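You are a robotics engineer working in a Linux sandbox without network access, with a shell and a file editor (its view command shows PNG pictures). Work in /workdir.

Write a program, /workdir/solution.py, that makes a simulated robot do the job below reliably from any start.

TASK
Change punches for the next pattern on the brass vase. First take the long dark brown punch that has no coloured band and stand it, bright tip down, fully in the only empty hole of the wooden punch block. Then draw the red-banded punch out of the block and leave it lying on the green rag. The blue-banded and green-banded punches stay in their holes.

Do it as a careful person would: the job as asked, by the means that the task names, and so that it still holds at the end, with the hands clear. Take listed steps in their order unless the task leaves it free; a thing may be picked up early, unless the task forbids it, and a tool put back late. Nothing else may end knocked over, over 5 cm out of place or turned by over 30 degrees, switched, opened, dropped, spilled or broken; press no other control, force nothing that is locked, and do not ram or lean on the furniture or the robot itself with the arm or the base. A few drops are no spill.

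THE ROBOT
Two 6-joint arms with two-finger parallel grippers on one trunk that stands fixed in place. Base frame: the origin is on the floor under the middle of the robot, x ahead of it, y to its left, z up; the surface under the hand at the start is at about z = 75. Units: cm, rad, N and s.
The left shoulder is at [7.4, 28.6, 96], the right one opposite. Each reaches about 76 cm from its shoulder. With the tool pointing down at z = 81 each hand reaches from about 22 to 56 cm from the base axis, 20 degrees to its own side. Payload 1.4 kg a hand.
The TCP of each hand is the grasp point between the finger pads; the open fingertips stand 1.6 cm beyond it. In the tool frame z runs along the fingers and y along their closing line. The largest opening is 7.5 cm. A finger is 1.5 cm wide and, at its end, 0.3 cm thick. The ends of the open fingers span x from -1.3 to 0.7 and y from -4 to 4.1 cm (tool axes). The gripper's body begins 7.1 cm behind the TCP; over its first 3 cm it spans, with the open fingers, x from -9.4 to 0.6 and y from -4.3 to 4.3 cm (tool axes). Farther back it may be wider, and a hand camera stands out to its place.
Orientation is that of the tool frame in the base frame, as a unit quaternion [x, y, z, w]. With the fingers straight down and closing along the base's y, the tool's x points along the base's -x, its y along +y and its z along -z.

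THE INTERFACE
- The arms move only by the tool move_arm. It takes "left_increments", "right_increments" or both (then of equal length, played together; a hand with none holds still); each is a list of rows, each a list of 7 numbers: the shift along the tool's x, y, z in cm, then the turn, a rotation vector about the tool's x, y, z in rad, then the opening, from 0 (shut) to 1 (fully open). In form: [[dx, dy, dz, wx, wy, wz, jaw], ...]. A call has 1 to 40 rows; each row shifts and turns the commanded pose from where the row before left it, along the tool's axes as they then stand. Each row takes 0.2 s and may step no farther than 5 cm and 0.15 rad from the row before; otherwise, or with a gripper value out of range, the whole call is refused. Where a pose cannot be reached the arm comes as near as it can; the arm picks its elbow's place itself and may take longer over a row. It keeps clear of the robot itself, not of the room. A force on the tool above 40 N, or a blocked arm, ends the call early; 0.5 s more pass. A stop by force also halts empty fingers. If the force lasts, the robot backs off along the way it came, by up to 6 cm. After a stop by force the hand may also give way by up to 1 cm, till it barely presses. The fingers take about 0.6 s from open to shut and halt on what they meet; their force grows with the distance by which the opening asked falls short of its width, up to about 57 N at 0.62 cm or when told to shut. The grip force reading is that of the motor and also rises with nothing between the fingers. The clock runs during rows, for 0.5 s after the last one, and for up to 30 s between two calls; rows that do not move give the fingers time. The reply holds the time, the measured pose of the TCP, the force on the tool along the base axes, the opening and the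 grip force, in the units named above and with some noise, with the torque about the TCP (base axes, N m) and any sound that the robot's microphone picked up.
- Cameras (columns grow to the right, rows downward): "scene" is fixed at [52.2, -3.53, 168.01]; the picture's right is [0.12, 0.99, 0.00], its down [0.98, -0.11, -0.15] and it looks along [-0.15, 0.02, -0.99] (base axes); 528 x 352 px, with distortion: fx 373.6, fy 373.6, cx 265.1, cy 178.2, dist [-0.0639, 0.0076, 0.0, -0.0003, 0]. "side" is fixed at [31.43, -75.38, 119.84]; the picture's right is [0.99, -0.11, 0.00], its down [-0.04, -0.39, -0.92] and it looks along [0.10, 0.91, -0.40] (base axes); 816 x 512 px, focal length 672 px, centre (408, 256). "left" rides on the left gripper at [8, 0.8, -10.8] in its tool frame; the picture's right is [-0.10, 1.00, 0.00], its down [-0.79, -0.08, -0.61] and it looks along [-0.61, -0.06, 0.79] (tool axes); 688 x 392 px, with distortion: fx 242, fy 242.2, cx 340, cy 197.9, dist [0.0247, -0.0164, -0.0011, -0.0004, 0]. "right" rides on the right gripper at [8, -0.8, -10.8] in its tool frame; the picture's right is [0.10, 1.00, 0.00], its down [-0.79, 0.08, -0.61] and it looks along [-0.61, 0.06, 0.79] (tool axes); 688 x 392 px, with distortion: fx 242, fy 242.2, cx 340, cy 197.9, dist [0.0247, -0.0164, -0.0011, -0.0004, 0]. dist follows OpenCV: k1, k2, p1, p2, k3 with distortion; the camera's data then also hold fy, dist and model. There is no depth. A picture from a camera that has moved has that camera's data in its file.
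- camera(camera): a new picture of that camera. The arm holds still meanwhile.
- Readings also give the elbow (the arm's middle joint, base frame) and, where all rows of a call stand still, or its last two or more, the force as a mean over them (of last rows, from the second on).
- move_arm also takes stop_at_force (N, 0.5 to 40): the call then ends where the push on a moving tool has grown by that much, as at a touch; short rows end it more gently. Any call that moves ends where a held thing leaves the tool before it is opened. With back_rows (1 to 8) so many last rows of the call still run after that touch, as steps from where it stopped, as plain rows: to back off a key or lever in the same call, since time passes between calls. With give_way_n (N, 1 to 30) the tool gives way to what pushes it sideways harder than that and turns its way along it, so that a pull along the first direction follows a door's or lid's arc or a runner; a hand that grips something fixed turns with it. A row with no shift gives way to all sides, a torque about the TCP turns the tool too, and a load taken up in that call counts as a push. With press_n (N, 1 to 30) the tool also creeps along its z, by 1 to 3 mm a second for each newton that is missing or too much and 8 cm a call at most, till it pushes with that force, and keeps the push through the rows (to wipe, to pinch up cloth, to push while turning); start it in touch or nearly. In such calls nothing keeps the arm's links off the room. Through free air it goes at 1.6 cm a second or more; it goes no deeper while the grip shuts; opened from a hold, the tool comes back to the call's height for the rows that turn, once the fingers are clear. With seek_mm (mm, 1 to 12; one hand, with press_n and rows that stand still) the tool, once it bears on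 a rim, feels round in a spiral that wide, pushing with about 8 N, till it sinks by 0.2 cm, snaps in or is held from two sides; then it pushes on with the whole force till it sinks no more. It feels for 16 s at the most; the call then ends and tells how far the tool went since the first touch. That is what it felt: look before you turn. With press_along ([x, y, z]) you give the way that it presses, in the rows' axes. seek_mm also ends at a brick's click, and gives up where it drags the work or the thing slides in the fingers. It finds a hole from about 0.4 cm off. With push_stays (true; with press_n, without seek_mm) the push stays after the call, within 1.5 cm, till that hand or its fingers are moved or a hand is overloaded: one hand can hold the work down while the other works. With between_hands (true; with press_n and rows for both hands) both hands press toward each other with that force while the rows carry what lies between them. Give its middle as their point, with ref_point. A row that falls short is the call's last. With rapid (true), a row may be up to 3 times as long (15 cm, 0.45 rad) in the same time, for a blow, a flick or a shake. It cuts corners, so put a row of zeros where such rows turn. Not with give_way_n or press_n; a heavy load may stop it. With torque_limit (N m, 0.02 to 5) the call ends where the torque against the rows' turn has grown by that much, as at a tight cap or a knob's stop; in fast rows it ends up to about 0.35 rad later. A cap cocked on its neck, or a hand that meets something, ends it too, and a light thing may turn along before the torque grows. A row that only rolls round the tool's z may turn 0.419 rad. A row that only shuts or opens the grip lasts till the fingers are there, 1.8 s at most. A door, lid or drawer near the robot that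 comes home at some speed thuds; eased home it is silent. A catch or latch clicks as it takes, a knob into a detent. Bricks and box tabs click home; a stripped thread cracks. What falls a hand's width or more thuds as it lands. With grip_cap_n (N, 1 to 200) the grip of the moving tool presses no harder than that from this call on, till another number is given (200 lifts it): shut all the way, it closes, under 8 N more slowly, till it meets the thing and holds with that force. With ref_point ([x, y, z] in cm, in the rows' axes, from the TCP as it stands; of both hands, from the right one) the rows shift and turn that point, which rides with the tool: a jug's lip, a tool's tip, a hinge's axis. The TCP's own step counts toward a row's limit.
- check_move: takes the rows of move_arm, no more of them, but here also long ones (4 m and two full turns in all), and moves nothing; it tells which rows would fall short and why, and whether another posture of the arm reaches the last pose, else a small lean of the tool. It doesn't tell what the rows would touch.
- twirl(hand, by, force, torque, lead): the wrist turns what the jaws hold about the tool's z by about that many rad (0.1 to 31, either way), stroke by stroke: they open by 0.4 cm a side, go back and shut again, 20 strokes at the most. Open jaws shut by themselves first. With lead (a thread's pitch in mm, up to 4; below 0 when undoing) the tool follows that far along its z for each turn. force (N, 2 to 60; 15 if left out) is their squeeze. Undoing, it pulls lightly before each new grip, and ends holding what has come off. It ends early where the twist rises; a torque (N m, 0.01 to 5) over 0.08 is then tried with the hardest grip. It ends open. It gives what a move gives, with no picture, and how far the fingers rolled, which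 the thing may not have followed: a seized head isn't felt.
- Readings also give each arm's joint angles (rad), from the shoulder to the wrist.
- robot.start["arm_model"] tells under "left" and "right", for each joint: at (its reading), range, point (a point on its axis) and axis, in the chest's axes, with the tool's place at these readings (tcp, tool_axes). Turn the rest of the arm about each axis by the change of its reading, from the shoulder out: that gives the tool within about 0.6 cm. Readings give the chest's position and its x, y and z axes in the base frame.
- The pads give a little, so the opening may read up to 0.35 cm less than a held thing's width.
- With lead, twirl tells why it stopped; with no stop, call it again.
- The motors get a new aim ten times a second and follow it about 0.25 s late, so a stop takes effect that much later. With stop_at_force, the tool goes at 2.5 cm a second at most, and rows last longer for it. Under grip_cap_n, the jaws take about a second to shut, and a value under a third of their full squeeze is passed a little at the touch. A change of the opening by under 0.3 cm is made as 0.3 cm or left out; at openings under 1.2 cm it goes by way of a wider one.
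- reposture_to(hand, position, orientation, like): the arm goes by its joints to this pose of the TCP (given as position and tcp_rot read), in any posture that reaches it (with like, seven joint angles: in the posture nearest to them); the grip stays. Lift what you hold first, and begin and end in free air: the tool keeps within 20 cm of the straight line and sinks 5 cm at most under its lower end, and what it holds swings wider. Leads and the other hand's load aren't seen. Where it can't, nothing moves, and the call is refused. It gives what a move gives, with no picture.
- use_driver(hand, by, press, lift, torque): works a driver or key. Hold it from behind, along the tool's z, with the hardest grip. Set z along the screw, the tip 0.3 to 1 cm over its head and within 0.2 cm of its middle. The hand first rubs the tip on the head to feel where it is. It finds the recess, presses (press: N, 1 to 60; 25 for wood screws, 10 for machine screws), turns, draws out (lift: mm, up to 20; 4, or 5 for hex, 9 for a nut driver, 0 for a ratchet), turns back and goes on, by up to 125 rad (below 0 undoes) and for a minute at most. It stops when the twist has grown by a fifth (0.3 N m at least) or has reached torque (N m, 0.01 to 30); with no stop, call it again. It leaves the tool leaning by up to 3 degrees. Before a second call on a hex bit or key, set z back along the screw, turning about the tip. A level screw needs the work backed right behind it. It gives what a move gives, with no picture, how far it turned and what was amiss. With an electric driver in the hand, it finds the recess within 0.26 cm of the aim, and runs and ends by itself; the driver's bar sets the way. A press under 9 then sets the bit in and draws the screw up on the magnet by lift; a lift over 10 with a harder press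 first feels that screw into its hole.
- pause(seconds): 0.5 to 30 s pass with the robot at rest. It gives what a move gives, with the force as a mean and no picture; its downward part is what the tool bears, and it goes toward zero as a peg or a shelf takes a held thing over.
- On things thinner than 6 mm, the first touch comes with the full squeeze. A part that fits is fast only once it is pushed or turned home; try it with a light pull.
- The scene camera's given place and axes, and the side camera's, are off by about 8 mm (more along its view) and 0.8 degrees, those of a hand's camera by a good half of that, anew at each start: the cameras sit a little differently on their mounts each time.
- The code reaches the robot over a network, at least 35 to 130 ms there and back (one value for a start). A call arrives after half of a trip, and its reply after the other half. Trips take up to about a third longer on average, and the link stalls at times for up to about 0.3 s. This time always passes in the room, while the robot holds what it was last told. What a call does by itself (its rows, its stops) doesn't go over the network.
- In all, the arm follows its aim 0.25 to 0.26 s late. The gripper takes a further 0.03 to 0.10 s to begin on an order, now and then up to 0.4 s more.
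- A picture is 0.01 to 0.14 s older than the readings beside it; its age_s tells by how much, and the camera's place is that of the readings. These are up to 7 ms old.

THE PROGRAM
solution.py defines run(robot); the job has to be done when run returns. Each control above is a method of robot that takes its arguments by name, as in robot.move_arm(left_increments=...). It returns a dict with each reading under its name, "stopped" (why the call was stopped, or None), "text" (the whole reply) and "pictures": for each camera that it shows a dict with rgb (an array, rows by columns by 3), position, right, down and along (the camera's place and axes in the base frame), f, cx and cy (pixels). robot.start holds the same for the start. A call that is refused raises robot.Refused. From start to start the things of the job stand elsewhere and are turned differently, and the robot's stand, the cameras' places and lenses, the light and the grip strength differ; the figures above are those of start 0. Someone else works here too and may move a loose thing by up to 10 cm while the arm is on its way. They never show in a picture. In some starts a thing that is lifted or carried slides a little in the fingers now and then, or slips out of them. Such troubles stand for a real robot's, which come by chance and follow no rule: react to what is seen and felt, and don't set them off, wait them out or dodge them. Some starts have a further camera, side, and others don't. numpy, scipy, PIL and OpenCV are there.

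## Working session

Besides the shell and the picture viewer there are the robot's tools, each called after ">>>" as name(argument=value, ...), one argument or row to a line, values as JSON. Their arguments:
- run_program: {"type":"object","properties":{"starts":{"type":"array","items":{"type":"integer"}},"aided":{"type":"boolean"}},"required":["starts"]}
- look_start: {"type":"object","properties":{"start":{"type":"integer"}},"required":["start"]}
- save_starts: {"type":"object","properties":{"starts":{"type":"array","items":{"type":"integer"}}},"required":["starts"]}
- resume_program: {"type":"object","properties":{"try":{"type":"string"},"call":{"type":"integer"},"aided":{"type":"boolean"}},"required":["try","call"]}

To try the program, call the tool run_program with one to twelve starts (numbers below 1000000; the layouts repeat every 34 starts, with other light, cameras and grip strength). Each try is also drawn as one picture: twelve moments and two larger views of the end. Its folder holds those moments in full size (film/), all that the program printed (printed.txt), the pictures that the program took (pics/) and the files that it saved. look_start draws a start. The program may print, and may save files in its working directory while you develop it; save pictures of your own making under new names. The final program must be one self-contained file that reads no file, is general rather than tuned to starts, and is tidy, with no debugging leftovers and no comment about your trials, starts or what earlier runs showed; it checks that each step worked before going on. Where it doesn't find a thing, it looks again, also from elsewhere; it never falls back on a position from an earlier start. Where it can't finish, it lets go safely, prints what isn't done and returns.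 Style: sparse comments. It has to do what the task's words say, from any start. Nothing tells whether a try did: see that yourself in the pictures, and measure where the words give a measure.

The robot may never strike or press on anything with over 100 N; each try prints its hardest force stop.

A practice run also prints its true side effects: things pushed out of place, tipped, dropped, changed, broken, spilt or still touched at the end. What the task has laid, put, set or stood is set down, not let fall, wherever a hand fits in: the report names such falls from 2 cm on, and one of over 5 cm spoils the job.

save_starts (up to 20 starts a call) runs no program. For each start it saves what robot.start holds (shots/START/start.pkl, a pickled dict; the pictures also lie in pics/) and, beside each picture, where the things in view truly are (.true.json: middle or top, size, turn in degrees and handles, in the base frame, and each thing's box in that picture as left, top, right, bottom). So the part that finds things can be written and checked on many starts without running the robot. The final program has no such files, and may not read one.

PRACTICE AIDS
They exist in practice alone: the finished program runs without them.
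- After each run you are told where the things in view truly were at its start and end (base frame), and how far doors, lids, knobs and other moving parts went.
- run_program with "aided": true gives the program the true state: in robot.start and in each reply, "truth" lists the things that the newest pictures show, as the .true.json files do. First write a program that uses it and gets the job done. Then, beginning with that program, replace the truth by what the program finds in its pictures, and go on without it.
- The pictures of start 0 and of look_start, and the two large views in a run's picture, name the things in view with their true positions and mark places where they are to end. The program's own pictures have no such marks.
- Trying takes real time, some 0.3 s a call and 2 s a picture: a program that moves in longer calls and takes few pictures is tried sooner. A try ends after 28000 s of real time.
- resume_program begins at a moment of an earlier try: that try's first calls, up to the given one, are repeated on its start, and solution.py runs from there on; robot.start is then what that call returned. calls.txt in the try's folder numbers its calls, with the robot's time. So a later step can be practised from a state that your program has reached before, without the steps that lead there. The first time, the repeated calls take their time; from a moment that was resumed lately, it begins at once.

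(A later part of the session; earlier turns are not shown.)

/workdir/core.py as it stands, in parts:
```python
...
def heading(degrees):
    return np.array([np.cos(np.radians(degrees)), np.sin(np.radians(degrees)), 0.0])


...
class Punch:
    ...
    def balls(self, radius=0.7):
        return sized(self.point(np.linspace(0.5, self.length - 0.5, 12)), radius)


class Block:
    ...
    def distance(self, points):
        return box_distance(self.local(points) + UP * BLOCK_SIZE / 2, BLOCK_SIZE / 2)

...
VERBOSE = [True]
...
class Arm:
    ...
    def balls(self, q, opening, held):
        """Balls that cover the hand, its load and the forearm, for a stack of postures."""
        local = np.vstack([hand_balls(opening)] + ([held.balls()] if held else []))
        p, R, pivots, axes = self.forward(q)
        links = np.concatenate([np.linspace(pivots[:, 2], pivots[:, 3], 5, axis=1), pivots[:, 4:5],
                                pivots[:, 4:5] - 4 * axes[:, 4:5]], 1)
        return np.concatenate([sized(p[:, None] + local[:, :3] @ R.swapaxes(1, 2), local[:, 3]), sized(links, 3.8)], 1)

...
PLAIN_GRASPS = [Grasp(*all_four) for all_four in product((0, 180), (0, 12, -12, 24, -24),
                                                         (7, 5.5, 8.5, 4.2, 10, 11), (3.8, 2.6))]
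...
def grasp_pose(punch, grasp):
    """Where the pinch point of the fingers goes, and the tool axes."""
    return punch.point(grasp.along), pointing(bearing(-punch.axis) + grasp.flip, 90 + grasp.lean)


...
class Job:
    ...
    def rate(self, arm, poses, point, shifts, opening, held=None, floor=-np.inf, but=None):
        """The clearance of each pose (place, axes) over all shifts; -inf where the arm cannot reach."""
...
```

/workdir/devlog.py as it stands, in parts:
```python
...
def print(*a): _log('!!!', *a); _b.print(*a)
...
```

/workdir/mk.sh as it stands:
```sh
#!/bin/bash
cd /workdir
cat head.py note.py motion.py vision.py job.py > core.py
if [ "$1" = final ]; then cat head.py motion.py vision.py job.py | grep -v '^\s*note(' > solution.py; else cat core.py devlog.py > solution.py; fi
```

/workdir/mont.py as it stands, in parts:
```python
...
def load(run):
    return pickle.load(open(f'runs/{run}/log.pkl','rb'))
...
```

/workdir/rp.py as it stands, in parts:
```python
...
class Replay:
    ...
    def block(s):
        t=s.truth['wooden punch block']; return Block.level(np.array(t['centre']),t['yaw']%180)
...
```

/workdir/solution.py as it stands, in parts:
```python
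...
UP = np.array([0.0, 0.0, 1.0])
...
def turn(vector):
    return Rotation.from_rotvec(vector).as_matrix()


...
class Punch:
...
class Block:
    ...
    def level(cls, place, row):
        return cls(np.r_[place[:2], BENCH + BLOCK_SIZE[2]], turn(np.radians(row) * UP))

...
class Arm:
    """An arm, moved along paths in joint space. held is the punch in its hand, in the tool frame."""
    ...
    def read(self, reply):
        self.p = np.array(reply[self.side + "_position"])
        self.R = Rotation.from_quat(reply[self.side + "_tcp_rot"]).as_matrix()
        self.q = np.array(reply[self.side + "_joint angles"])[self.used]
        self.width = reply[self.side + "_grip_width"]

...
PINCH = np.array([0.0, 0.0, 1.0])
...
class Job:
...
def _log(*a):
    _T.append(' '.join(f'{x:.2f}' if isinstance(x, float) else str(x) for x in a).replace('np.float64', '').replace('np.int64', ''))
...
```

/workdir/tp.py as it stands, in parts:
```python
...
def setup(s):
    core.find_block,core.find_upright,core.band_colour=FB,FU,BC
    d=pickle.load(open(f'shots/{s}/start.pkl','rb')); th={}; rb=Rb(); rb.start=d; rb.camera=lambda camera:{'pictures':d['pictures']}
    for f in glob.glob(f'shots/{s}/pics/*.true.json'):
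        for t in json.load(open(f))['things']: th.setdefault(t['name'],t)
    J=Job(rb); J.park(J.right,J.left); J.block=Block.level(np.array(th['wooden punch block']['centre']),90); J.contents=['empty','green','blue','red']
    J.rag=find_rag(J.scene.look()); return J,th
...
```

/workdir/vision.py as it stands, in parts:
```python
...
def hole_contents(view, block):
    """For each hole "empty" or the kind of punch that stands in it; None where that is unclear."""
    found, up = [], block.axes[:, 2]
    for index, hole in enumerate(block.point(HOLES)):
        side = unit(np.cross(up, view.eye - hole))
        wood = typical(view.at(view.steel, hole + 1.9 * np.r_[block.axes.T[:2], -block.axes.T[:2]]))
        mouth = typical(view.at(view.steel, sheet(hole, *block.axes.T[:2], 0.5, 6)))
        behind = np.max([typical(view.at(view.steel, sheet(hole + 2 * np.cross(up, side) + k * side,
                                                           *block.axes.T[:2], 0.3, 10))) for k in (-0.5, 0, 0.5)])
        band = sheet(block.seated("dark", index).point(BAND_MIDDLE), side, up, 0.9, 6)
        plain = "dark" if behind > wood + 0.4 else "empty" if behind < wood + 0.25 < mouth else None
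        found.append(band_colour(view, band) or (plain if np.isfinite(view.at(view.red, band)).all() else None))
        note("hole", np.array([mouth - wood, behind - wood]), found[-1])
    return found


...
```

```bash
cd /workdir; cat > mkfault.py <<'E'
# python3 mkfault.py 47:drop_dark 48:drop_red ...   builds a dev solution.py with rehearsed mishaps
import sys,glob,pickle,subprocess
subprocess.run('./mk.sh',shell=True)
table=[]
for a in sys.argv[1:]:
    n,f=a.split(':')
    p=sorted(glob.glob(f'runs/*_start{n}/log.pkl'))
    s=pickle.load(open(p[-1],'rb'))[0] if p else pickle.load(open(f'shots/{n}/start.pkl','rb'))
    table.append((list(s['left_position'])+list(s['right_position']),f))
open('solution.py','a').write(f'\nTABLE={table!r}\n'+open('fault.py').read())
E
cat > fault.py <<'E'
_run2 = run
def _stack():
    f = _sys._getframe(2); st = []
    while f: st.append(f.f_code.co_name); f = f.f_back
    return st
def run(robot):
    me = np.r_[robot.start['left_position'], robot.start['right_position']]
    name, *arg = min(TABLE, key=lambda e: np.linalg.norm(me - e[0]))[1].split(',')
    arg = [float(a) for a in arg]
    todo = [True]
    def fire():
        if todo: todo.clear(); _log('!!! FAULT', name, arg); return True
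    play = Arm.play
    def play2(self, *aims, step=2.5):
        st = _stack()
        want = {'drop_dark': 'insert', 'drop_red': 'set_down', 'drop_lift': 'pick'}.get(name)
        if want and self.held and want in st and (('travel' in st and 'two_views' not in st and 'park' not in st) or want == 'pick') and (name != 'drop_red' or self.held.kind == 'red') and fire():
            path = self.path(self.aim, aims, step)
            k = max(1, int(arg[0] * (len(path) - 1)))
            play(self, *path[1:k + 1], step=5)
            self.robot.move_arm(right_increments=[[0, 0, 0, 0, 0, 0, 0.4]] * 3)
            self.robot.move_arm(right_increments=[[0, 0, 0, 0, 0, 0, 0]])
            return play(self, path[min(k + 1, len(path) - 1)])
        return play(self, *aims, step=step)
    Arm.play = play2
    pick, locate, measure, draw, lay = Job.pick, Job.locate, Job.measure_held, Job.draw, Job.lay_on_rag
    def slide(arm):
        h = arm.held; T = turn(np.radians(arg[1]) * np.array([0, 1, 0]))
        arm.held = Punch(h.kind, PINCH + T @ (h.tip + arg[0] * h.axis - PINCH), T @ h.axis)
    def pick2(self, punch):
        if name == 'punch_moved' and fire():
            axis = turn(np.radians(arg[2]) * UP) @ punch.axis
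            punch = Punch(punch.kind, punch.middle + [arg[0], arg[1], 0] - axis * punch.length / 2, axis)
        pick(self, punch)
        if name == 'slide' and fire(): slide(self.right)
        if name == 'block_moved' and fire(): self.block = Block.level(self.block.top + [arg[0], arg[1], 0], self.block.row + arg[2])
    def measure2(self, hole, half):
        r = measure(self, hole, half)
        if name == 'late_slide' and half < 2 and fire(): slide(self.right)
        return r
    def draw2(self, hole):
        if name == 'block_moved_draw' and fire(): self.block = Block.level(self.block.top + [arg[0], arg[1], 0], self.block.row + arg[2])
        draw(self, hole)
        if name == 'red_slide' and fire(): slide(self.right)
    def lay2(self):
        if name == 'rag_moved' and fire():
            self.rag.origin = self.rag.origin + [arg[0], arg[1], 0]; self.rag.points = self.rag.points + [arg[0], arg[1], 0]
        lay(self)
    Job.pick, Job.measure_held, Job.draw, Job.lay_on_rag = pick2, measure2, draw2, lay2
    _run2(robot)
E
python3 mkfault.py 47:drop_dark,0.4 48:drop_dark,0.95 49:drop_red,0.3 50:slide,1.5,10 51:punch_moved,-6,-7,25 52:block_moved,5,-6,15 53:rag_moved,-4,-9 46:late_slide,0.5,6 && python3 -c "import solution"
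```

```text
(no output)
```

>>> run_program(
  starts=[47,48,49,50,51,52,53,46],
  aided=true,
)

```text
start 47: the program ran to its end; ended at 269 s after 171 calls; force stops 0; side effects: none; picture: runs/014_start47/film.png
truly, at the start (base frame, cm): dark chasing punch middle [50.4, -9.1, 75.6], turned -62.0 degrees; fourth punch block hole top [45.0, 0.2, 76.2], turned -90.0 degrees; red-banded punch middle [44.6, 13.3, 81.9], turned 45.0 degrees; green rag middle [61.6, -15.9, 76.0], its own corners [[67.9, -8.8, 75.2], [70.2, -13.6, 75.9], [59.0, -28.7, 75.4], [64.6, -16.1, 77.3]], 52% lying open; blue-banded punch middle [45.0, 8.9, 81.9], turned 88.0 degrees; green-banded punch middle [45.0, 4.7, 81.9], turned 147.0 degrees; wooden punch block middle [45.0, 7.0, 77.7], turned -90.0 degrees; brown felt dauber middle [59.0, 15.0, 77.1], turned -90.0 degrees; wooden-handled scriber middle [49.6, 28.2, 75.6], turned -87.0 degrees
truly, at the end (base frame, cm): dark chasing punch middle [45.2, -0.4, 82.4], turned 93.0 degrees; fourth punch block hole top [45.0, 0.2, 76.2], turned -89.0 degrees; red-banded punch middle [60.5, -18.3, 75.8], turned 70.0 degrees; green rag middle [61.5, -15.5, 75.8], its own corners [[67.8, -8.3, 75.3], [70.3, -13.3, 75.1], [58.4, -28.3, 75.4], [63.6, -15.0, 77.1]], 54% lying open; plain brass bowl middle [45.0, 57.0, 78.0], turned -90.0 degrees; wooden-handled scriber middle [49.6, 28.2, 75.6], turned -87.0 degrees; blue-banded punch middle [44.9, 8.8, 81.9], turned 89.0 degrees
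Setback: the punch slipped out of the fingers.
The punches are changed.

start 48: the program ran to its end; ended at 132 s after 63 calls; force stops 0; side effects: none; picture: runs/014_start48/film.png
truly, at the start (base frame, cm): dark chasing punch middle [48.1, -18.0, 75.6], turned 114.0 degrees; fourth punch block hole top [50.0, 5.2, 76.2], turned -90.0 degrees; red-banded punch middle [49.6, 18.3, 81.9], turned 45.0 degrees; green rag middle [66.6, -10.9, 76.0], its own corners [[72.9, -3.8, 75.2], [75.2, -8.6, 75.9], [64.0, -23.7, 75.4], [69.6, -11.1, 77.3]], 52% lying open; blue-banded punch middle [50.0, 13.9, 81.9], turned 88.0 degrees; green-banded punch middle [50.0, 9.7, 81.9], turned 147.0 degrees; wooden punch block middle [50.0, 12.0, 77.7], turned -90.0 degrees; brown felt dauber middle [64.0, 20.0, 77.1], turned -90.0 degrees; wooden-handled scriber middle [54.6, 33.2, 75.6], turned -87.0 degrees
truly, at the end (base frame, cm): dark chasing punch middle [56.3, 5.3, 78.9], turned 178.0 degrees; fourth punch block hole top [50.0, 5.2, 76.2], turned -90.0 degrees; red-banded punch middle [49.6, 18.3, 81.9], turned 46.0 degrees; green rag middle [66.6, -10.9, 76.0], its own corners [[72.9, -3.8, 75.2], [75.2, -8.6, 75.9], [64.0, -23.7, 75.4], [69.6, -11.1, 77.3]], 52% lying open; wooden-handled scriber middle [54.6, 33.2, 75.6], turned -87.0 degrees; plain brass bowl middle [50.0, 62.0, 78.0], turned -90.0 degrees; blue-banded punch middle [50.0, 13.9, 81.9], turned 88.0 degrees; green-banded punch middle [50.0, 9.7, 81.9], turned 164.0 degrees; wooden punch block middle [50.0, 12.0, 77.7], turned -90.0 degrees
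Setback: the punch slipped out of the fingers.
Setback: the holes of the block are not clear to see.
Setback: the holes of the block are not clear to see.
Setback: the holes of the block are not clear to see.
Setback: there is no room to grasp the dark punch.
Setback: there is no room to grasp the dark punch.
Not done: the dark punch does not stand fully in the block; the red-banded punch does not lie on the rag.

start 49: the program ran to its end; ended at 238 s after 124 calls; force stops 0; side effects: dot punch was dropped, not set down; picture: runs/014_start49/film.png
truly, at the start (base frame, cm): dark chasing punch middle [50.4, -8.6, 75.6], turned 56.0 degrees; fourth punch block hole top [50.0, 5.2, 76.2], turned -90.0 degrees; red-banded punch middle [49.6, 18.3, 81.9], turned 45.0 degrees; green rag middle [66.6, -10.9, 76.0], its own corners [[72.9, -3.8, 75.2], [75.2, -8.6, 75.9], [64.0, -23.7, 75.4], [69.6, -11.1, 77.3]], 52% lying open; blue-banded punch middle [50.0, 13.9, 81.9], turned 88.0 degrees; green-banded punch middle [50.0, 9.7, 81.9], turned 147.0 degrees; wooden punch block middle [50.0, 12.0, 77.7], turned -90.0 degrees; brown felt dauber middle [64.0, 20.0, 77.1], turned -90.0 degrees; wooden-handled scriber middle [54.6, 33.2, 75.6], turned -87.0 degrees
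truly, at the end (base frame, cm): dark chasing punch middle [49.8, 4.5, 82.3], turned 74.0 degrees; fourth punch block hole top [50.0, 5.2, 76.2], turned -89.0 degrees; red-banded punch middle [56.1, 13.6, 75.6], turned -80.0 degrees; green rag middle [66.6, -10.9, 76.0], its own corners [[72.9, -3.8, 75.2], [75.2, -8.6, 75.9], [64.0, -23.7, 75.4], [69.6, -11.1, 77.3]], 52% lying open; wooden-handled scriber middle [54.6, 33.2, 75.6], turned -87.0 degrees; plain brass bowl middle [50.0, 62.0, 78.0], turned -90.0 degrees; blue-banded punch middle [49.9, 13.8, 81.9], turned 89.0 degrees; green-banded punch middle [49.9, 9.7, 81.9], turned 160.0 degrees; wooden punch block middle [49.9, 11.9, 77.7], turned -89.0 degrees
Setback: the punch slipped out of the fingers.
Setback: there is no room to grasp the red punch.
Setback: there is no room to grasp the red punch.
Setback: there is no room to grasp the red punch.
Setback: there is no room to grasp the red punch.
Setback: there is no room to grasp the red punch.
Not done: the red-banded punch does not lie on the rag.

start 50: the program ran to its end; ended at 180 s after 116 calls; force stops 0; side effects: none; picture: runs/014_start50/film.png
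truly, at the start (base frame, cm): dark chasing punch middle [28.4, -14.9, 75.6], turned 146.0 degrees; fourth punch block hole top [40.0, 0.2, 76.2], turned -90.0 degrees; red-banded punch middle [39.6, 13.3, 81.9], turned 45.0 degrees; green rag middle [56.6, -15.9, 76.0], its own corners [[62.9, -8.8, 75.2], [65.2, -13.6, 75.9], [54.0, -28.7, 75.4], [59.6, -16.1, 77.3]], 52% lying open; blue-banded punch middle [40.0, 8.9, 81.9], turned 88.0 degrees; green-banded punch middle [40.0, 4.7, 81.9], turned 147.0 degrees; wooden punch block middle [40.0, 7.0, 77.7], turned -90.0 degrees; brown felt dauber middle [54.0, 15.0, 77.1], turned -90.0 degrees; wooden-handled scriber middle [44.6, 28.2, 75.6], turned -87.0 degrees; dark steel dish middle [66.2, -2.4, 76.1], turned -90.0 degrees
truly, at the end (base frame, cm): dark chasing punch middle [39.8, -0.4, 82.3], turned 74.0 degrees; fourth punch block hole top [40.0, 0.2, 76.2], turned -90.0 degrees; red-banded punch middle [56.3, -17.0, 75.8], turned 76.0 degrees; green rag middle [56.6, -15.8, 75.7], its own corners [[62.9, -8.6, 75.2], [65.2, -13.4, 75.1], [53.6, -28.7, 75.4], [58.6, -16.2, 77.2]], 54% lying open; plain brass bowl middle [40.0, 57.0, 78.0], turned -90.0 degrees; wooden-handled scriber middle [44.6, 28.2, 75.6], turned -87.0 degrees; blue-banded punch middle [39.9, 8.9, 81.9], turned 89.0 degrees; green-banded punch middle [40.0, 4.7, 81.9], turned 164.0 degrees; wooden punch block middle [40.0, 7.0, 77.7], turned -90.0 degrees; brown felt dauber middle [54.0, 15.0, 77.1], turned -90.0 degrees
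The punches are changed.

start 51: the program ran to its end; ended at 201 s after 124 calls; force stops 0; side effects: none; picture: runs/014_start51/film.png
truly, at the start (base frame, cm): dark chasing punch middle [50.4, -9.2, 75.6], turned 8.0 degrees; fourth punch block hole top [50.0, 0.2, 76.2], turned -90.0 degrees; red-banded punch middle [49.6, 13.3, 81.9], turned 45.0 degrees; green rag middle [66.6, -15.9, 76.0], its own corners [[72.9, -8.8, 75.2], [75.2, -13.6, 75.9], [64.0, -28.7, 75.4], [69.6, -16.1, 77.3]], 52% lying open; blue-banded punch middle [50.0, 8.9, 81.9], turned 88.0 degrees; green-banded punch middle [50.0, 4.7, 81.9], turned 147.0 degrees; wooden punch block middle [50.0, 7.0, 77.7], turned -90.0 degrees; wooden-handled scriber middle [54.6, 28.2, 75.6], turned -87.0 degrees; brown felt dauber middle [64.0, 15.0, 77.1], turned -90.0 degrees
truly, at the end (base frame, cm): dark chasing punch middle [50.0, -0.4, 82.3], turned 79.0 degrees; fourth punch block hole top [50.0, 0.2, 76.2], turned -90.0 degrees; red-banded punch middle [67.9, -19.9, 75.7], turned 67.0 degrees; green rag middle [66.9, -15.5, 75.9], its own corners [[72.9, -7.9, 75.2], [75.3, -13.1, 75.5], [64.1, -28.2, 75.3], [70.0, -15.5, 75.2]], 53% lying open; plain brass bowl middle [50.0, 57.0, 78.0], turned -90.0 degrees; wooden-handled scriber middle [54.6, 28.2, 75.6], turned -87.0 degrees; blue-banded punch middle [49.9, 8.8, 81.9], turned 89.0 degrees
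Setback: the punch is no longer where it was.
The punches are changed.

start 52: the program ran to its end; ended at 186 s after 117 calls; force stops 0; side effects: none; picture: runs/014_start52/film.png
truly, at the start (base frame, cm): dark chasing punch middle [35.8, -21.1, 75.6], turned 36.0 degrees; fourth punch block hole top [40.0, -4.8, 76.2], turned -90.0 degrees; red-banded punch middle [39.6, 8.3, 81.9], turned 45.0 degrees; green rag middle [56.6, -20.9, 76.0], its own corners [[62.9, -13.8, 75.2], [65.2, -18.6, 75.9], [54.0, -33.7, 75.4], [59.6, -21.1, 77.3]], 52% lying open; blue-banded punch middle [40.0, 3.9, 81.9], turned 88.0 degrees; green-banded punch middle [40.0, -0.3, 81.9], turned 147.0 degrees; wooden punch block middle [40.0, 2.0, 77.7], turned -90.0 degrees; brown felt dauber middle [54.0, 10.0, 77.1], turned -90.0 degrees; wooden-handled scriber middle [44.6, 23.2, 75.6], turned -87.0 degrees
truly, at the end (base frame, cm): dark chasing punch middle [39.8, -5.4, 82.3], turned 73.0 degrees; fourth punch block hole top [40.0, -4.8, 76.2], turned -90.0 degrees; red-banded punch middle [55.9, -24.2, 75.7], turned 69.0 degrees; green rag middle [57.0, -20.9, 75.8], its own corners [[62.8, -13.4, 75.2], [65.3, -17.7, 75.6], [55.2, -33.9, 75.3], [58.7, -20.4, 76.9]], 54% lying open; plain brass bowl middle [40.0, 52.0, 78.0], turned -90.0 degrees; wooden-handled scriber middle [44.6, 23.2, 75.6], turned -87.0 degrees; blue-banded punch middle [39.9, 3.9, 81.9], turned 89.0 degrees
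The punches are changed.

start 53: the program ran to its end; ended at 193 s after 120 calls; force stops 0; side effects: none; picture: runs/014_start53/film.png
truly, at the start (base frame, cm): dark chasing punch middle [42.8, -9.2, 75.6], turned -4.0 degrees; fourth punch block hole top [45.0, 0.2, 76.2], turned -90.0 degrees; red-banded punch middle [44.6, 13.3, 81.9], turned 45.0 degrees; green rag middle [61.6, -15.9, 76.0], its own corners [[67.9, -8.8, 75.2], [70.2, -13.6, 75.9], [59.0, -28.7, 75.4], [64.6, -16.1, 77.3]], 52% lying open; blue-banded punch middle [45.0, 8.9, 81.9], turned 88.0 degrees; green-banded punch middle [45.0, 4.7, 81.9], turned 147.0 degrees; wooden punch block middle [45.0, 7.0, 77.7], turned -90.0 degrees; wooden-handled scriber middle [49.6, 28.2, 75.6], turned -87.0 degrees; brown felt dauber middle [59.0, 15.0, 77.1], turned -90.0 degrees
truly, at the end (base frame, cm): dark chasing punch middle [44.9, -0.4, 82.3], turned 77.0 degrees; fourth punch block hole top [45.0, 0.2, 76.2], turned -90.0 degrees; red-banded punch middle [60.1, -18.7, 75.8], turned 69.0 degrees; green rag middle [61.7, -15.5, 75.7], its own corners [[67.9, -7.9, 75.2], [71.0, -13.7, 75.1], [58.3, -28.4, 75.4], [64.1, -15.0, 76.8]], 57% lying open; plain brass bowl middle [45.0, 57.0, 78.0], turned -90.0 degrees; wooden-handled scriber middle [49.6, 28.2, 75.6], turned -87.0 degrees; blue-banded punch middle [44.9, 8.8, 81.9], turned 89.0 degrees; green-banded punch middle [45.0, 4.7, 81.9], turned 155.0 degrees
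Setback: the rag is no longer where it was.
The punches are changed.

start 46: the program ran to its end; ended at 231 s after 144 calls; force stops 0; side effects: none; picture: runs/014_start46/film.png
truly, at the start (base frame, cm): dark chasing punch middle [44.0, -7.5, 75.6], turned 42.0 degrees; fourth punch block hole top [45.0, 5.2, 76.2], turned -90.0 degrees; red-banded punch middle [44.6, 18.3, 81.9], turned 45.0 degrees; green rag middle [61.6, -10.9, 76.0], its own corners [[67.9, -3.8, 75.2], [70.2, -8.6, 75.9], [59.0, -23.7, 75.4], [64.6, -11.1, 77.3]], 52% lying open; blue-banded punch middle [45.0, 13.9, 81.9], turned 88.0 degrees; green-banded punch middle [45.0, 9.7, 81.9], turned 147.0 degrees; wooden punch block middle [45.0, 12.0, 77.7], turned -90.0 degrees; brown felt dauber middle [59.0, 20.0, 77.1], turned -90.0 degrees; wooden-handled scriber middle [49.6, 33.2, 75.6], turned -87.0 degrees
truly, at the end (base frame, cm): dark chasing punch middle [45.1, 4.5, 82.3], turned 82.0 degrees; fourth punch block hole top [45.0, 5.2, 76.2], turned -90.0 degrees; red-banded punch middle [59.6, -13.3, 75.8], turned 83.0 degrees; green rag middle [61.4, -10.8, 75.7], its own corners [[67.8, -3.1, 75.2], [71.0, -9.5, 75.1], [57.6, -23.4, 75.4], [63.9, -11.8, 76.7]], 58% lying open; wooden-handled scriber middle [49.6, 33.2, 75.6], turned -87.0 degrees; plain brass bowl middle [45.0, 62.0, 78.0], turned -90.0 degrees; blue-banded punch middle [45.0, 13.8, 81.9], turned 89.0 degrees; green-banded punch middle [45.0, 9.7, 81.9], turned 144.0 degrees; wooden punch block middle [45.0, 11.9, 77.7], turned -90.0 degrees
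Setback: the punch did not go into the hole.
The punches are changed.
```

View /workdir/runs/014_start48/film.png

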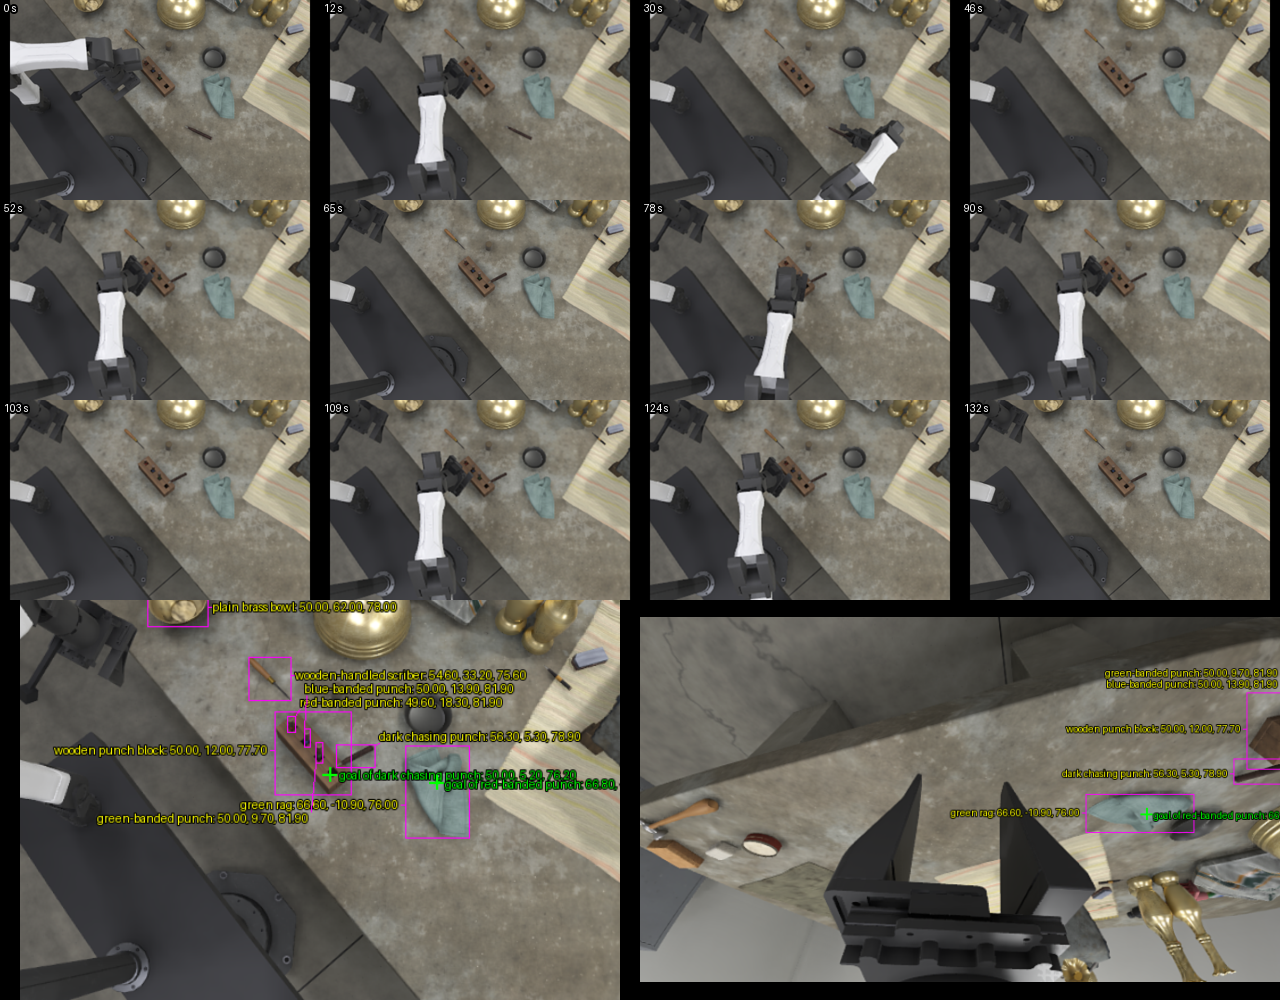

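View /workdir/runs/014_start49/film.png

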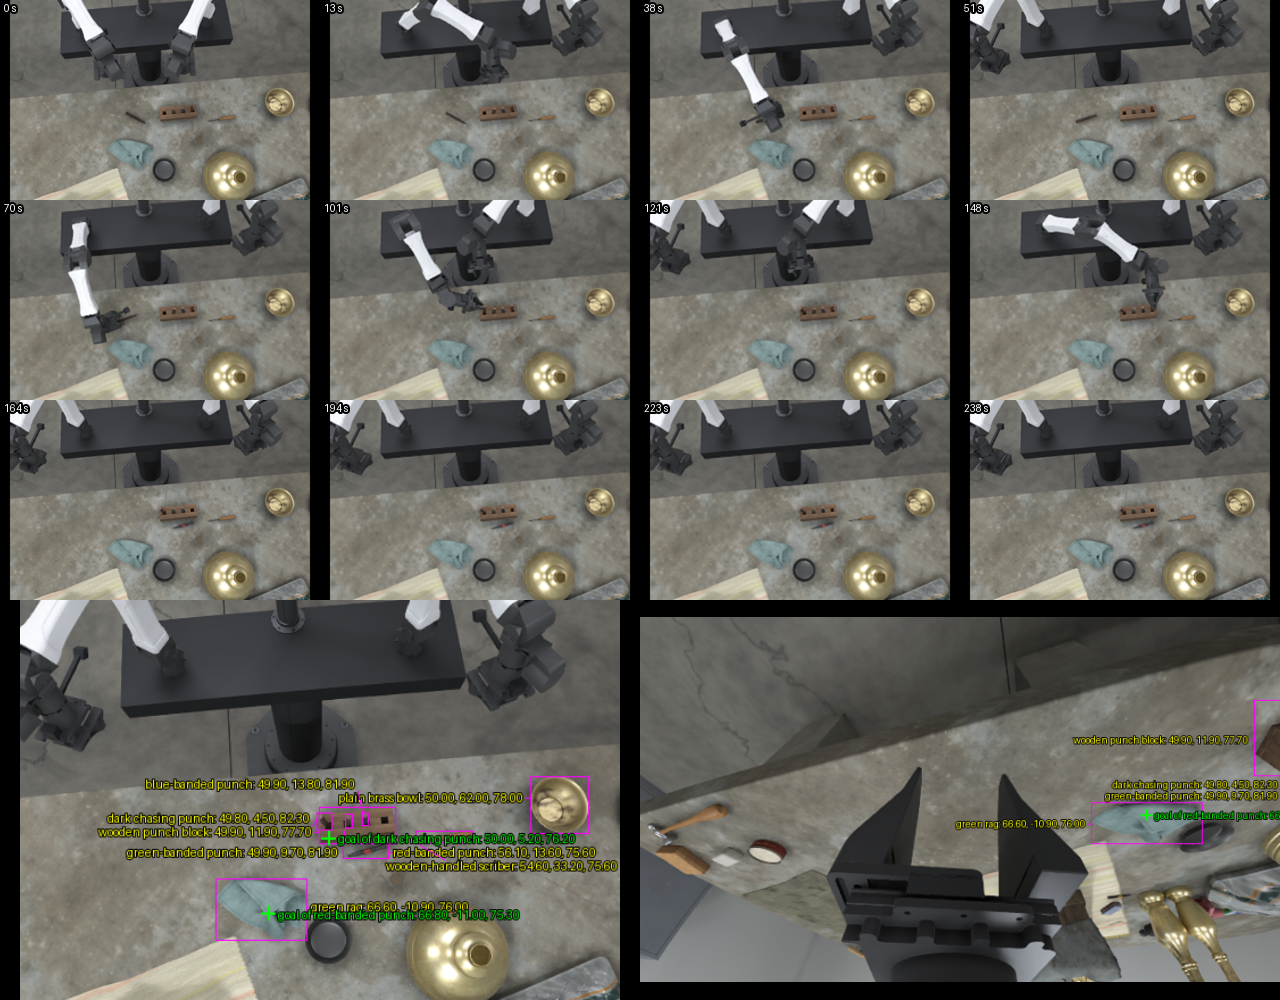

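```bash
cd /workdir; sed -n '/FAULT/,$p' runs/014_start48/trace.txt | grep -v '^   #.* [lr] ' | cut -c1-200 | head -90
```

```text
!!! FAULT drop_dark [0.95]
!!! Setback: the punch slipped out of the fingers.
      . route 1 8.92
   #26 camera scene take_overview<locate_block<survey dark[56.3, 5.3, 78.9] 178 33 red-[49.6, 18.3, 81.9] 46 95 wood[50.0, 12.0, 77.7] -90 0
      . block 0.98
      . scene block [50.25 12.07 80.22] 89.65
      . route 4 5.28
   #28 camera right watch<see_block<survey dark[56.3, 5.3, 78.9] 178 33 red-[49.6, 18.3, 81.9] 46 95 wood[50.0, 12.0, 77.7] -90 0
      . block 0.88
      . hole [1.41 0.27] None
      . hole [1.58 0.37] green
      . hole [1.61 0.95] blue
      . hole [1.27 0.85] red
      . route 1 4.61
   #30 camera right watch<see_block<survey dark[56.3, 5.3, 78.9] 178 33 red-[49.6, 18.3, 81.9] 46 95 wood[50.0, 12.0, 77.7] -90 0
      . block 0.89
      . hole [1.5  0.26] None
      . hole [1.46 0.42] green
      . hole [1.4  0.84] blue
      . hole [1.43 0.84] red
      . route 1 4.34
   #32 camera right watch<see_block<survey dark[56.3, 5.3, 78.9] 178 33 red-[49.6, 18.3, 81.9] 46 95 wood[50.0, 12.0, 77.7] -90 0
      . block 0.87
      . hole [1.45 0.26] None
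      . hole [1.57 0.33] green
      . hole [1.61 0.87] blue
      . hole [1.27 0.7 ] red
      . route 1 3.83
   #34 camera right watch<see_block<survey dark[56.3, 5.3, 78.9] 178 33 red-[49.6, 18.3, 81.9] 46 95 wood[50.0, 12.0, 77.7] -90 0
      . block 0.84
      . hole [1.62 0.29] None
      . hole [1.47 0.4 ] green
      . hole [1.47 0.92] blue
      . hole [1.3  0.81] red
!!! Setback: the holes of the block are not clear to see.
      . route 1 3.98
   #36 camera scene take_overview<locate_block<survey dark[56.3, 5.3, 78.9] 178 33 red-[49.6, 18.3, 81.9] 46 95 wood[50.0, 12.0, 77.7] -90 0
      . block 0.98
      . scene block [50.25 12.06 80.21] 89.66
      . route 2 5.29
   #38 camera right watch<see_block<survey dark[56.3, 5.3, 78.9] 178 33 red-[49.6, 18.3, 81.9] 46 95 wood[50.0, 12.0, 77.7] -90 0
      . block 0.88
      . hole [1.41 0.26] None
      . hole [1.52 0.48] green
      . hole [1.58 0.86] blue
      . hole [1.21 0.74] red
      . route 1 4.51
   #40 camera right watch<see_block<survey dark[56.3, 5.3, 78.9] 178 33 red-[49.6, 18.3, 81.9] 46 95 wood[50.0, 12.0, 77.7] -90 0
      . block 0.88
      . hole [1.55 0.27] None
      . hole [1.44 0.51] green
      . hole [1.4  0.82] blue
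      . hole [1.46 0.87] red
      . route 1 4.31
   #42 camera right watch<see_block<survey dark[56.3, 5.3, 78.9] 178 33 red-[49.6, 18.3, 81.9] 46 95 wood[50.0, 12.0, 77.7] -90 0
      . block 0.88
      . hole [1.44 0.27] None
      . hole [1.51 0.41] green
      . hole [1.51 0.83] blue
      . hole [1.29 0.74] red
      . route 1 3.82
   #44 camera right watch<see_block<survey dark[56.3, 5.3, 78.9] 178 33 red-[49.6, 18.3, 81.9] 46 95 wood[50.0, 12.0, 77.7] -90 0
      . block 0.85
      . hole [1.54 0.29] None
      . hole [1.45 0.48] green
      . hole [1.43 0.81] blue
      . hole [1.31 0.77] red
!!! Setback: the holes of the block are not clear to see.
      . route 1 3.96
   #46 camera scene take_overview<locate_block<survey dark[56.3, 5.3, 78.9] 178 33 red-[49.6, 18.3, 81.9] 46 95 wood[50.0, 12.0, 77.7] -90 0
      . block 0.98
      . scene block [50.25 12.07 80.21] 89.68
      . route 4 5.29
   #48 camera right watch<see_block<survey dark[56.3, 5.3, 78.9] 178 33 red-[49.6, 18.3, 81.9] 46 95 wood[50.0, 12.0, 77.7] -90 0
      . block 0.88
      . hole [1.48 0.27] None
      . hole [1.59 0.42] green
      . hole [1.65 0.92] blue
      . hole [1.24 0.79] red
      . route 1 4.63
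   #50 camera right watch<see_block<survey dark[56.3, 5.3, 78.9] 178 33 red-[49.6, 18.3, 81.9] 46 95 wood[50.0, 12.0, 77.7] -90 0
      . block 0.88
      . hole [1.48 0.32] None
      . hole [1.38 0.5 ] green
      . hole [1.38 0.81] blue
      . hole [1.27 0.7 ] red
      . route 1 4.36
   #52 camera right watch<see_block<survey dark[56.3, 5.3, 78.9] 178 33 red-[49.6, 18.3, 81.9] 46 95 wood[50.0, 12.0, 77.7] -90 0
      . block 0.87
      . hole [1.42 0.31] None
```

```bash
cd /workdir; cat tp.py | head -40; grep -h '\. hole' runs/00[89]*/trace.txt runs/01[0-3]*/trace.txt | python3 -c "
import sys,re,collections,numpy as np
D=collections.defaultdict(list)
for l in sys.stdin:
    m=re.search(r'\[(.*)\] (\w+)',l); D[m[2]].append([float(x) for x in m[1].split()])
for k,v in D.items():
    v=np.array(v); print(k,len(v),'mouth',np.nanpercentile(v[:,0],[0,5,50,100]).round(2),'behind',np.nanpercentile(v[:,1],[0,5,50,95,100]).round(2))
"
```

```text
# dry run of the planner with ideal motion and true places
from core import *
import core,pickle,json,glob,time,sys
np.set_printoptions(precision=2,suppress=True,linewidth=200)
class Rb: pass
def ideal(self,*aims,step=2.5):
    self.q=aims[-1].copy(); self.aim=self.q.copy(); self.p,self.R,_,_=self.forward(self.q); self.width=self.opening or 1.2
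Arm.play=ideal
Arm.sink=lambda s,place,R,point,step=0:(s.nudge(np.r_[place[:2],75.6]-R@point,R),True)[1]
FB,FU,BC=core.find_block,core.find_upright,core.band_colour
def setup(s):
    core.find_block,core.find_upright,core.band_colour=FB,FU,BC
    d=pickle.load(open(f'shots/{s}/start.pkl','rb')); th={}; rb=Rb(); rb.start=d; rb.camera=lambda camera:{'pictures':d['pictures']}
    for f in glob.glob(f'shots/{s}/pics/*.true.json'):
        for t in json.load(open(f))['things']: th.setdefault(t['name'],t)
    J=Job(rb); J.park(J.right,J.left); J.block=Block.level(np.array(th['wooden punch block']['centre']),90); J.contents=['empty','green','blue','red']
    J.rag=find_rag(J.scene.look()); return J,th
def dry(J,punch):
    A=J.right
    for k in range(3):
        g=J.choose_grasp(punch); place,R=grasp_pose(punch,g); A.opening=3.8
        J.travel(A,place+8.5*(UP if g.lean>0 else -R[:,2])-R@PINCH,R); A.nudge(place-R@PINCH,R); J.grip(punch,PINCH); A.nudge(A.p+3*UP,R)
        R=J.insertion_axes()
        if R is not None: break
        got=[]; J.release=lambda:(got.append(A.held.placed(A.p,A.R)),Job.release(J)); J.lay_aside(); punch=got[0]
    hole=J.block.point(HOLES[0]); J.travel(A,hole+9*UP-R@A.held.tip,R)
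    core.find_block=lambda v,b=None:b
    def watch(arm,*a):
        ok=Job.watch(J,arm,*a); t=a[0]
        note('w'+arm.side[0],ok and (round(bearing(arm.R[:,2])),round(np.degrees(np.arcsin(-arm.R[2,2])))-16,round(np.linalg.norm(arm.p+arm.R@CAMERA_PLACE-t)))); return ok
    J.watch=watch; J.place_block=lambda *a:0
    for h in (9,1.2):
        A.nudge(hole+h*UP-R@A.held.tip,R); J.two_views(J.left,0,(-143, -150, -135, -157), (-88, -98, -108, -78))
    A.nudge(hole-4.3*UP-R@A.held.tip,R); J.contents[0]='dark'; Job.release(J); J.park(A,J.left)
    core.find_upright=lambda v,p,*a:(p,1); core.band_colour=lambda *a:'red'
    J.see_block(A,None,-85+np.array([0,10,20,30])); J.draw(3); J.set_down=lambda place,R,check=None:Job.set_down(J,place,R); J.lay_on_rag(); J.park(A)
if __name__=='__main__':
  for s in map(int,sys.argv[1:]):
    out=[]; core.note=note=lambda *a:out.append(a)
    J,th=setup(s); T=th['dark chasing punch']; t0=time.time()
empty 118 mouth [1.3  1.34 1.48 1.85] behind [-0.06 -0.02  0.01  0.03  0.12]
green 160 mouth [1.36 1.45 1.56 1.74] behind [0.38 0.4  0.48 0.57 0.97]
blue 160 mouth [1.05 1.46 1.58 1.92] behind [0.7  0.75 0.87 0.98 1.05]
red 117 mouth [0.82 1.18 1.29 1.49] behind [0.65 0.7  0.8  0.9  0.92]
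dark 85 mouth [1.44 1.56 1.66 1.9 ] behind [1.16 1.2  1.29 1.37 1.4 ]
```

```bash
cd /workdir; sed -i 's/plain = "dark" if behind > wood + 0.4 else "empty" if behind < wood + 0.25 < mouth else None/plain = "dark" if behind > wood + 0.7 else "empty" if behind < wood + 0.35 < mouth else None/' vision.py; ./mk.sh; cat > tr.py <<'E'
from tp import *
core.VERBOSE[0]=False
J,th=setup(int(sys.argv[1])); print(J.block.top)
rng=np.random.default_rng(0)
def best(arm,punch):
    g=PLAIN_GRASPS; gaps=np.zeros(len(g))
    for o in (3.8,2.6):
        these=[i for i,x in enumerate(g) if x.opening==o]
        gaps[these]=J.rate(arm,[grasp_pose(punch,g[i]) for i in these],PINCH,[0.0,3*UP],o)
    return gaps.max()
t0=time.time()
for dx in (-12,-8,-5,0,5,8,12,16):
    line=''
    for dy in (-20,-14,-7,0,7,14,20):
        cell=''
        for az in (0,45,90,135):
            a=heading(az+180*rng.integers(2)); p=Punch('red',np.r_[J.block.top[:2]+[dx,dy],75.6]-a*5.75,a)
            if J.block.distance(p.balls()[:,:3]).min()<0.6: cell+='#'; continue
            cell+='R' if best(J.right,p)>-0.5 else 'l' if best(J.left,p)>-0.5 else '.'
        line+=cell+'  '
    print(f'{dx:4d}',line,flush=True)
print(time.time()-t0)
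E
python3 tr.py 13 & python3 tr.py 14 > /tmp/o14; wait; cat /tmp/o14
```

```text
[45.   7.  80.5]
 -12 RRRR  RRRR  RRRR  RRRR  RRRR  RRRl  llll  
  -8 RRRR  RRRR  #RRR  #RRR  #RRl  lRRl  llll  
  -5 RRRR  RRRR  ##R#  ##.#  ##l#  lRll  llll  
   0 RRRR  RR#R  ####  ####  ####  ll#l  llll  
   5 RRRR  RRRR  ##R#  ##.#  ##l#  llll  llll  
   8 RRRR  RRRR  #RR.  #ll.  #lll  llll  llll  
  12 RRRR  RRR.  .Rl.  lRll  .lll  llll  llll  
  16 RR.R  ....  .R..  l...  ll.l  ll.l  ll.l  
20.505257606506348
[50.  12.  80.5]
 -12 RRRR  RRRR  RRRR  RRRl  RRRl  llll  llll  
  -8 RRRR  RRRR  #RRR  #RRl  #RRl  llll  llll  
  -5 RRRR  RRRR  ##R#  ##.#  ##l#  llll  llll  
   0 RRRR  RR#R  ####  ####  ####  ll#l  llll  
   5 RRRR  RRRl  ##R#  ##.#  ##l#  llll  llll  
   8 RRR.  .R..  #.l.  #.l.  #.ll  llll  llll  
  12 ....  .R..  ....  l..l  ...l  l..l  ll.l  
  16 ....  ....  ....  l...  ....  l...  ....  
28.140194416046143
```

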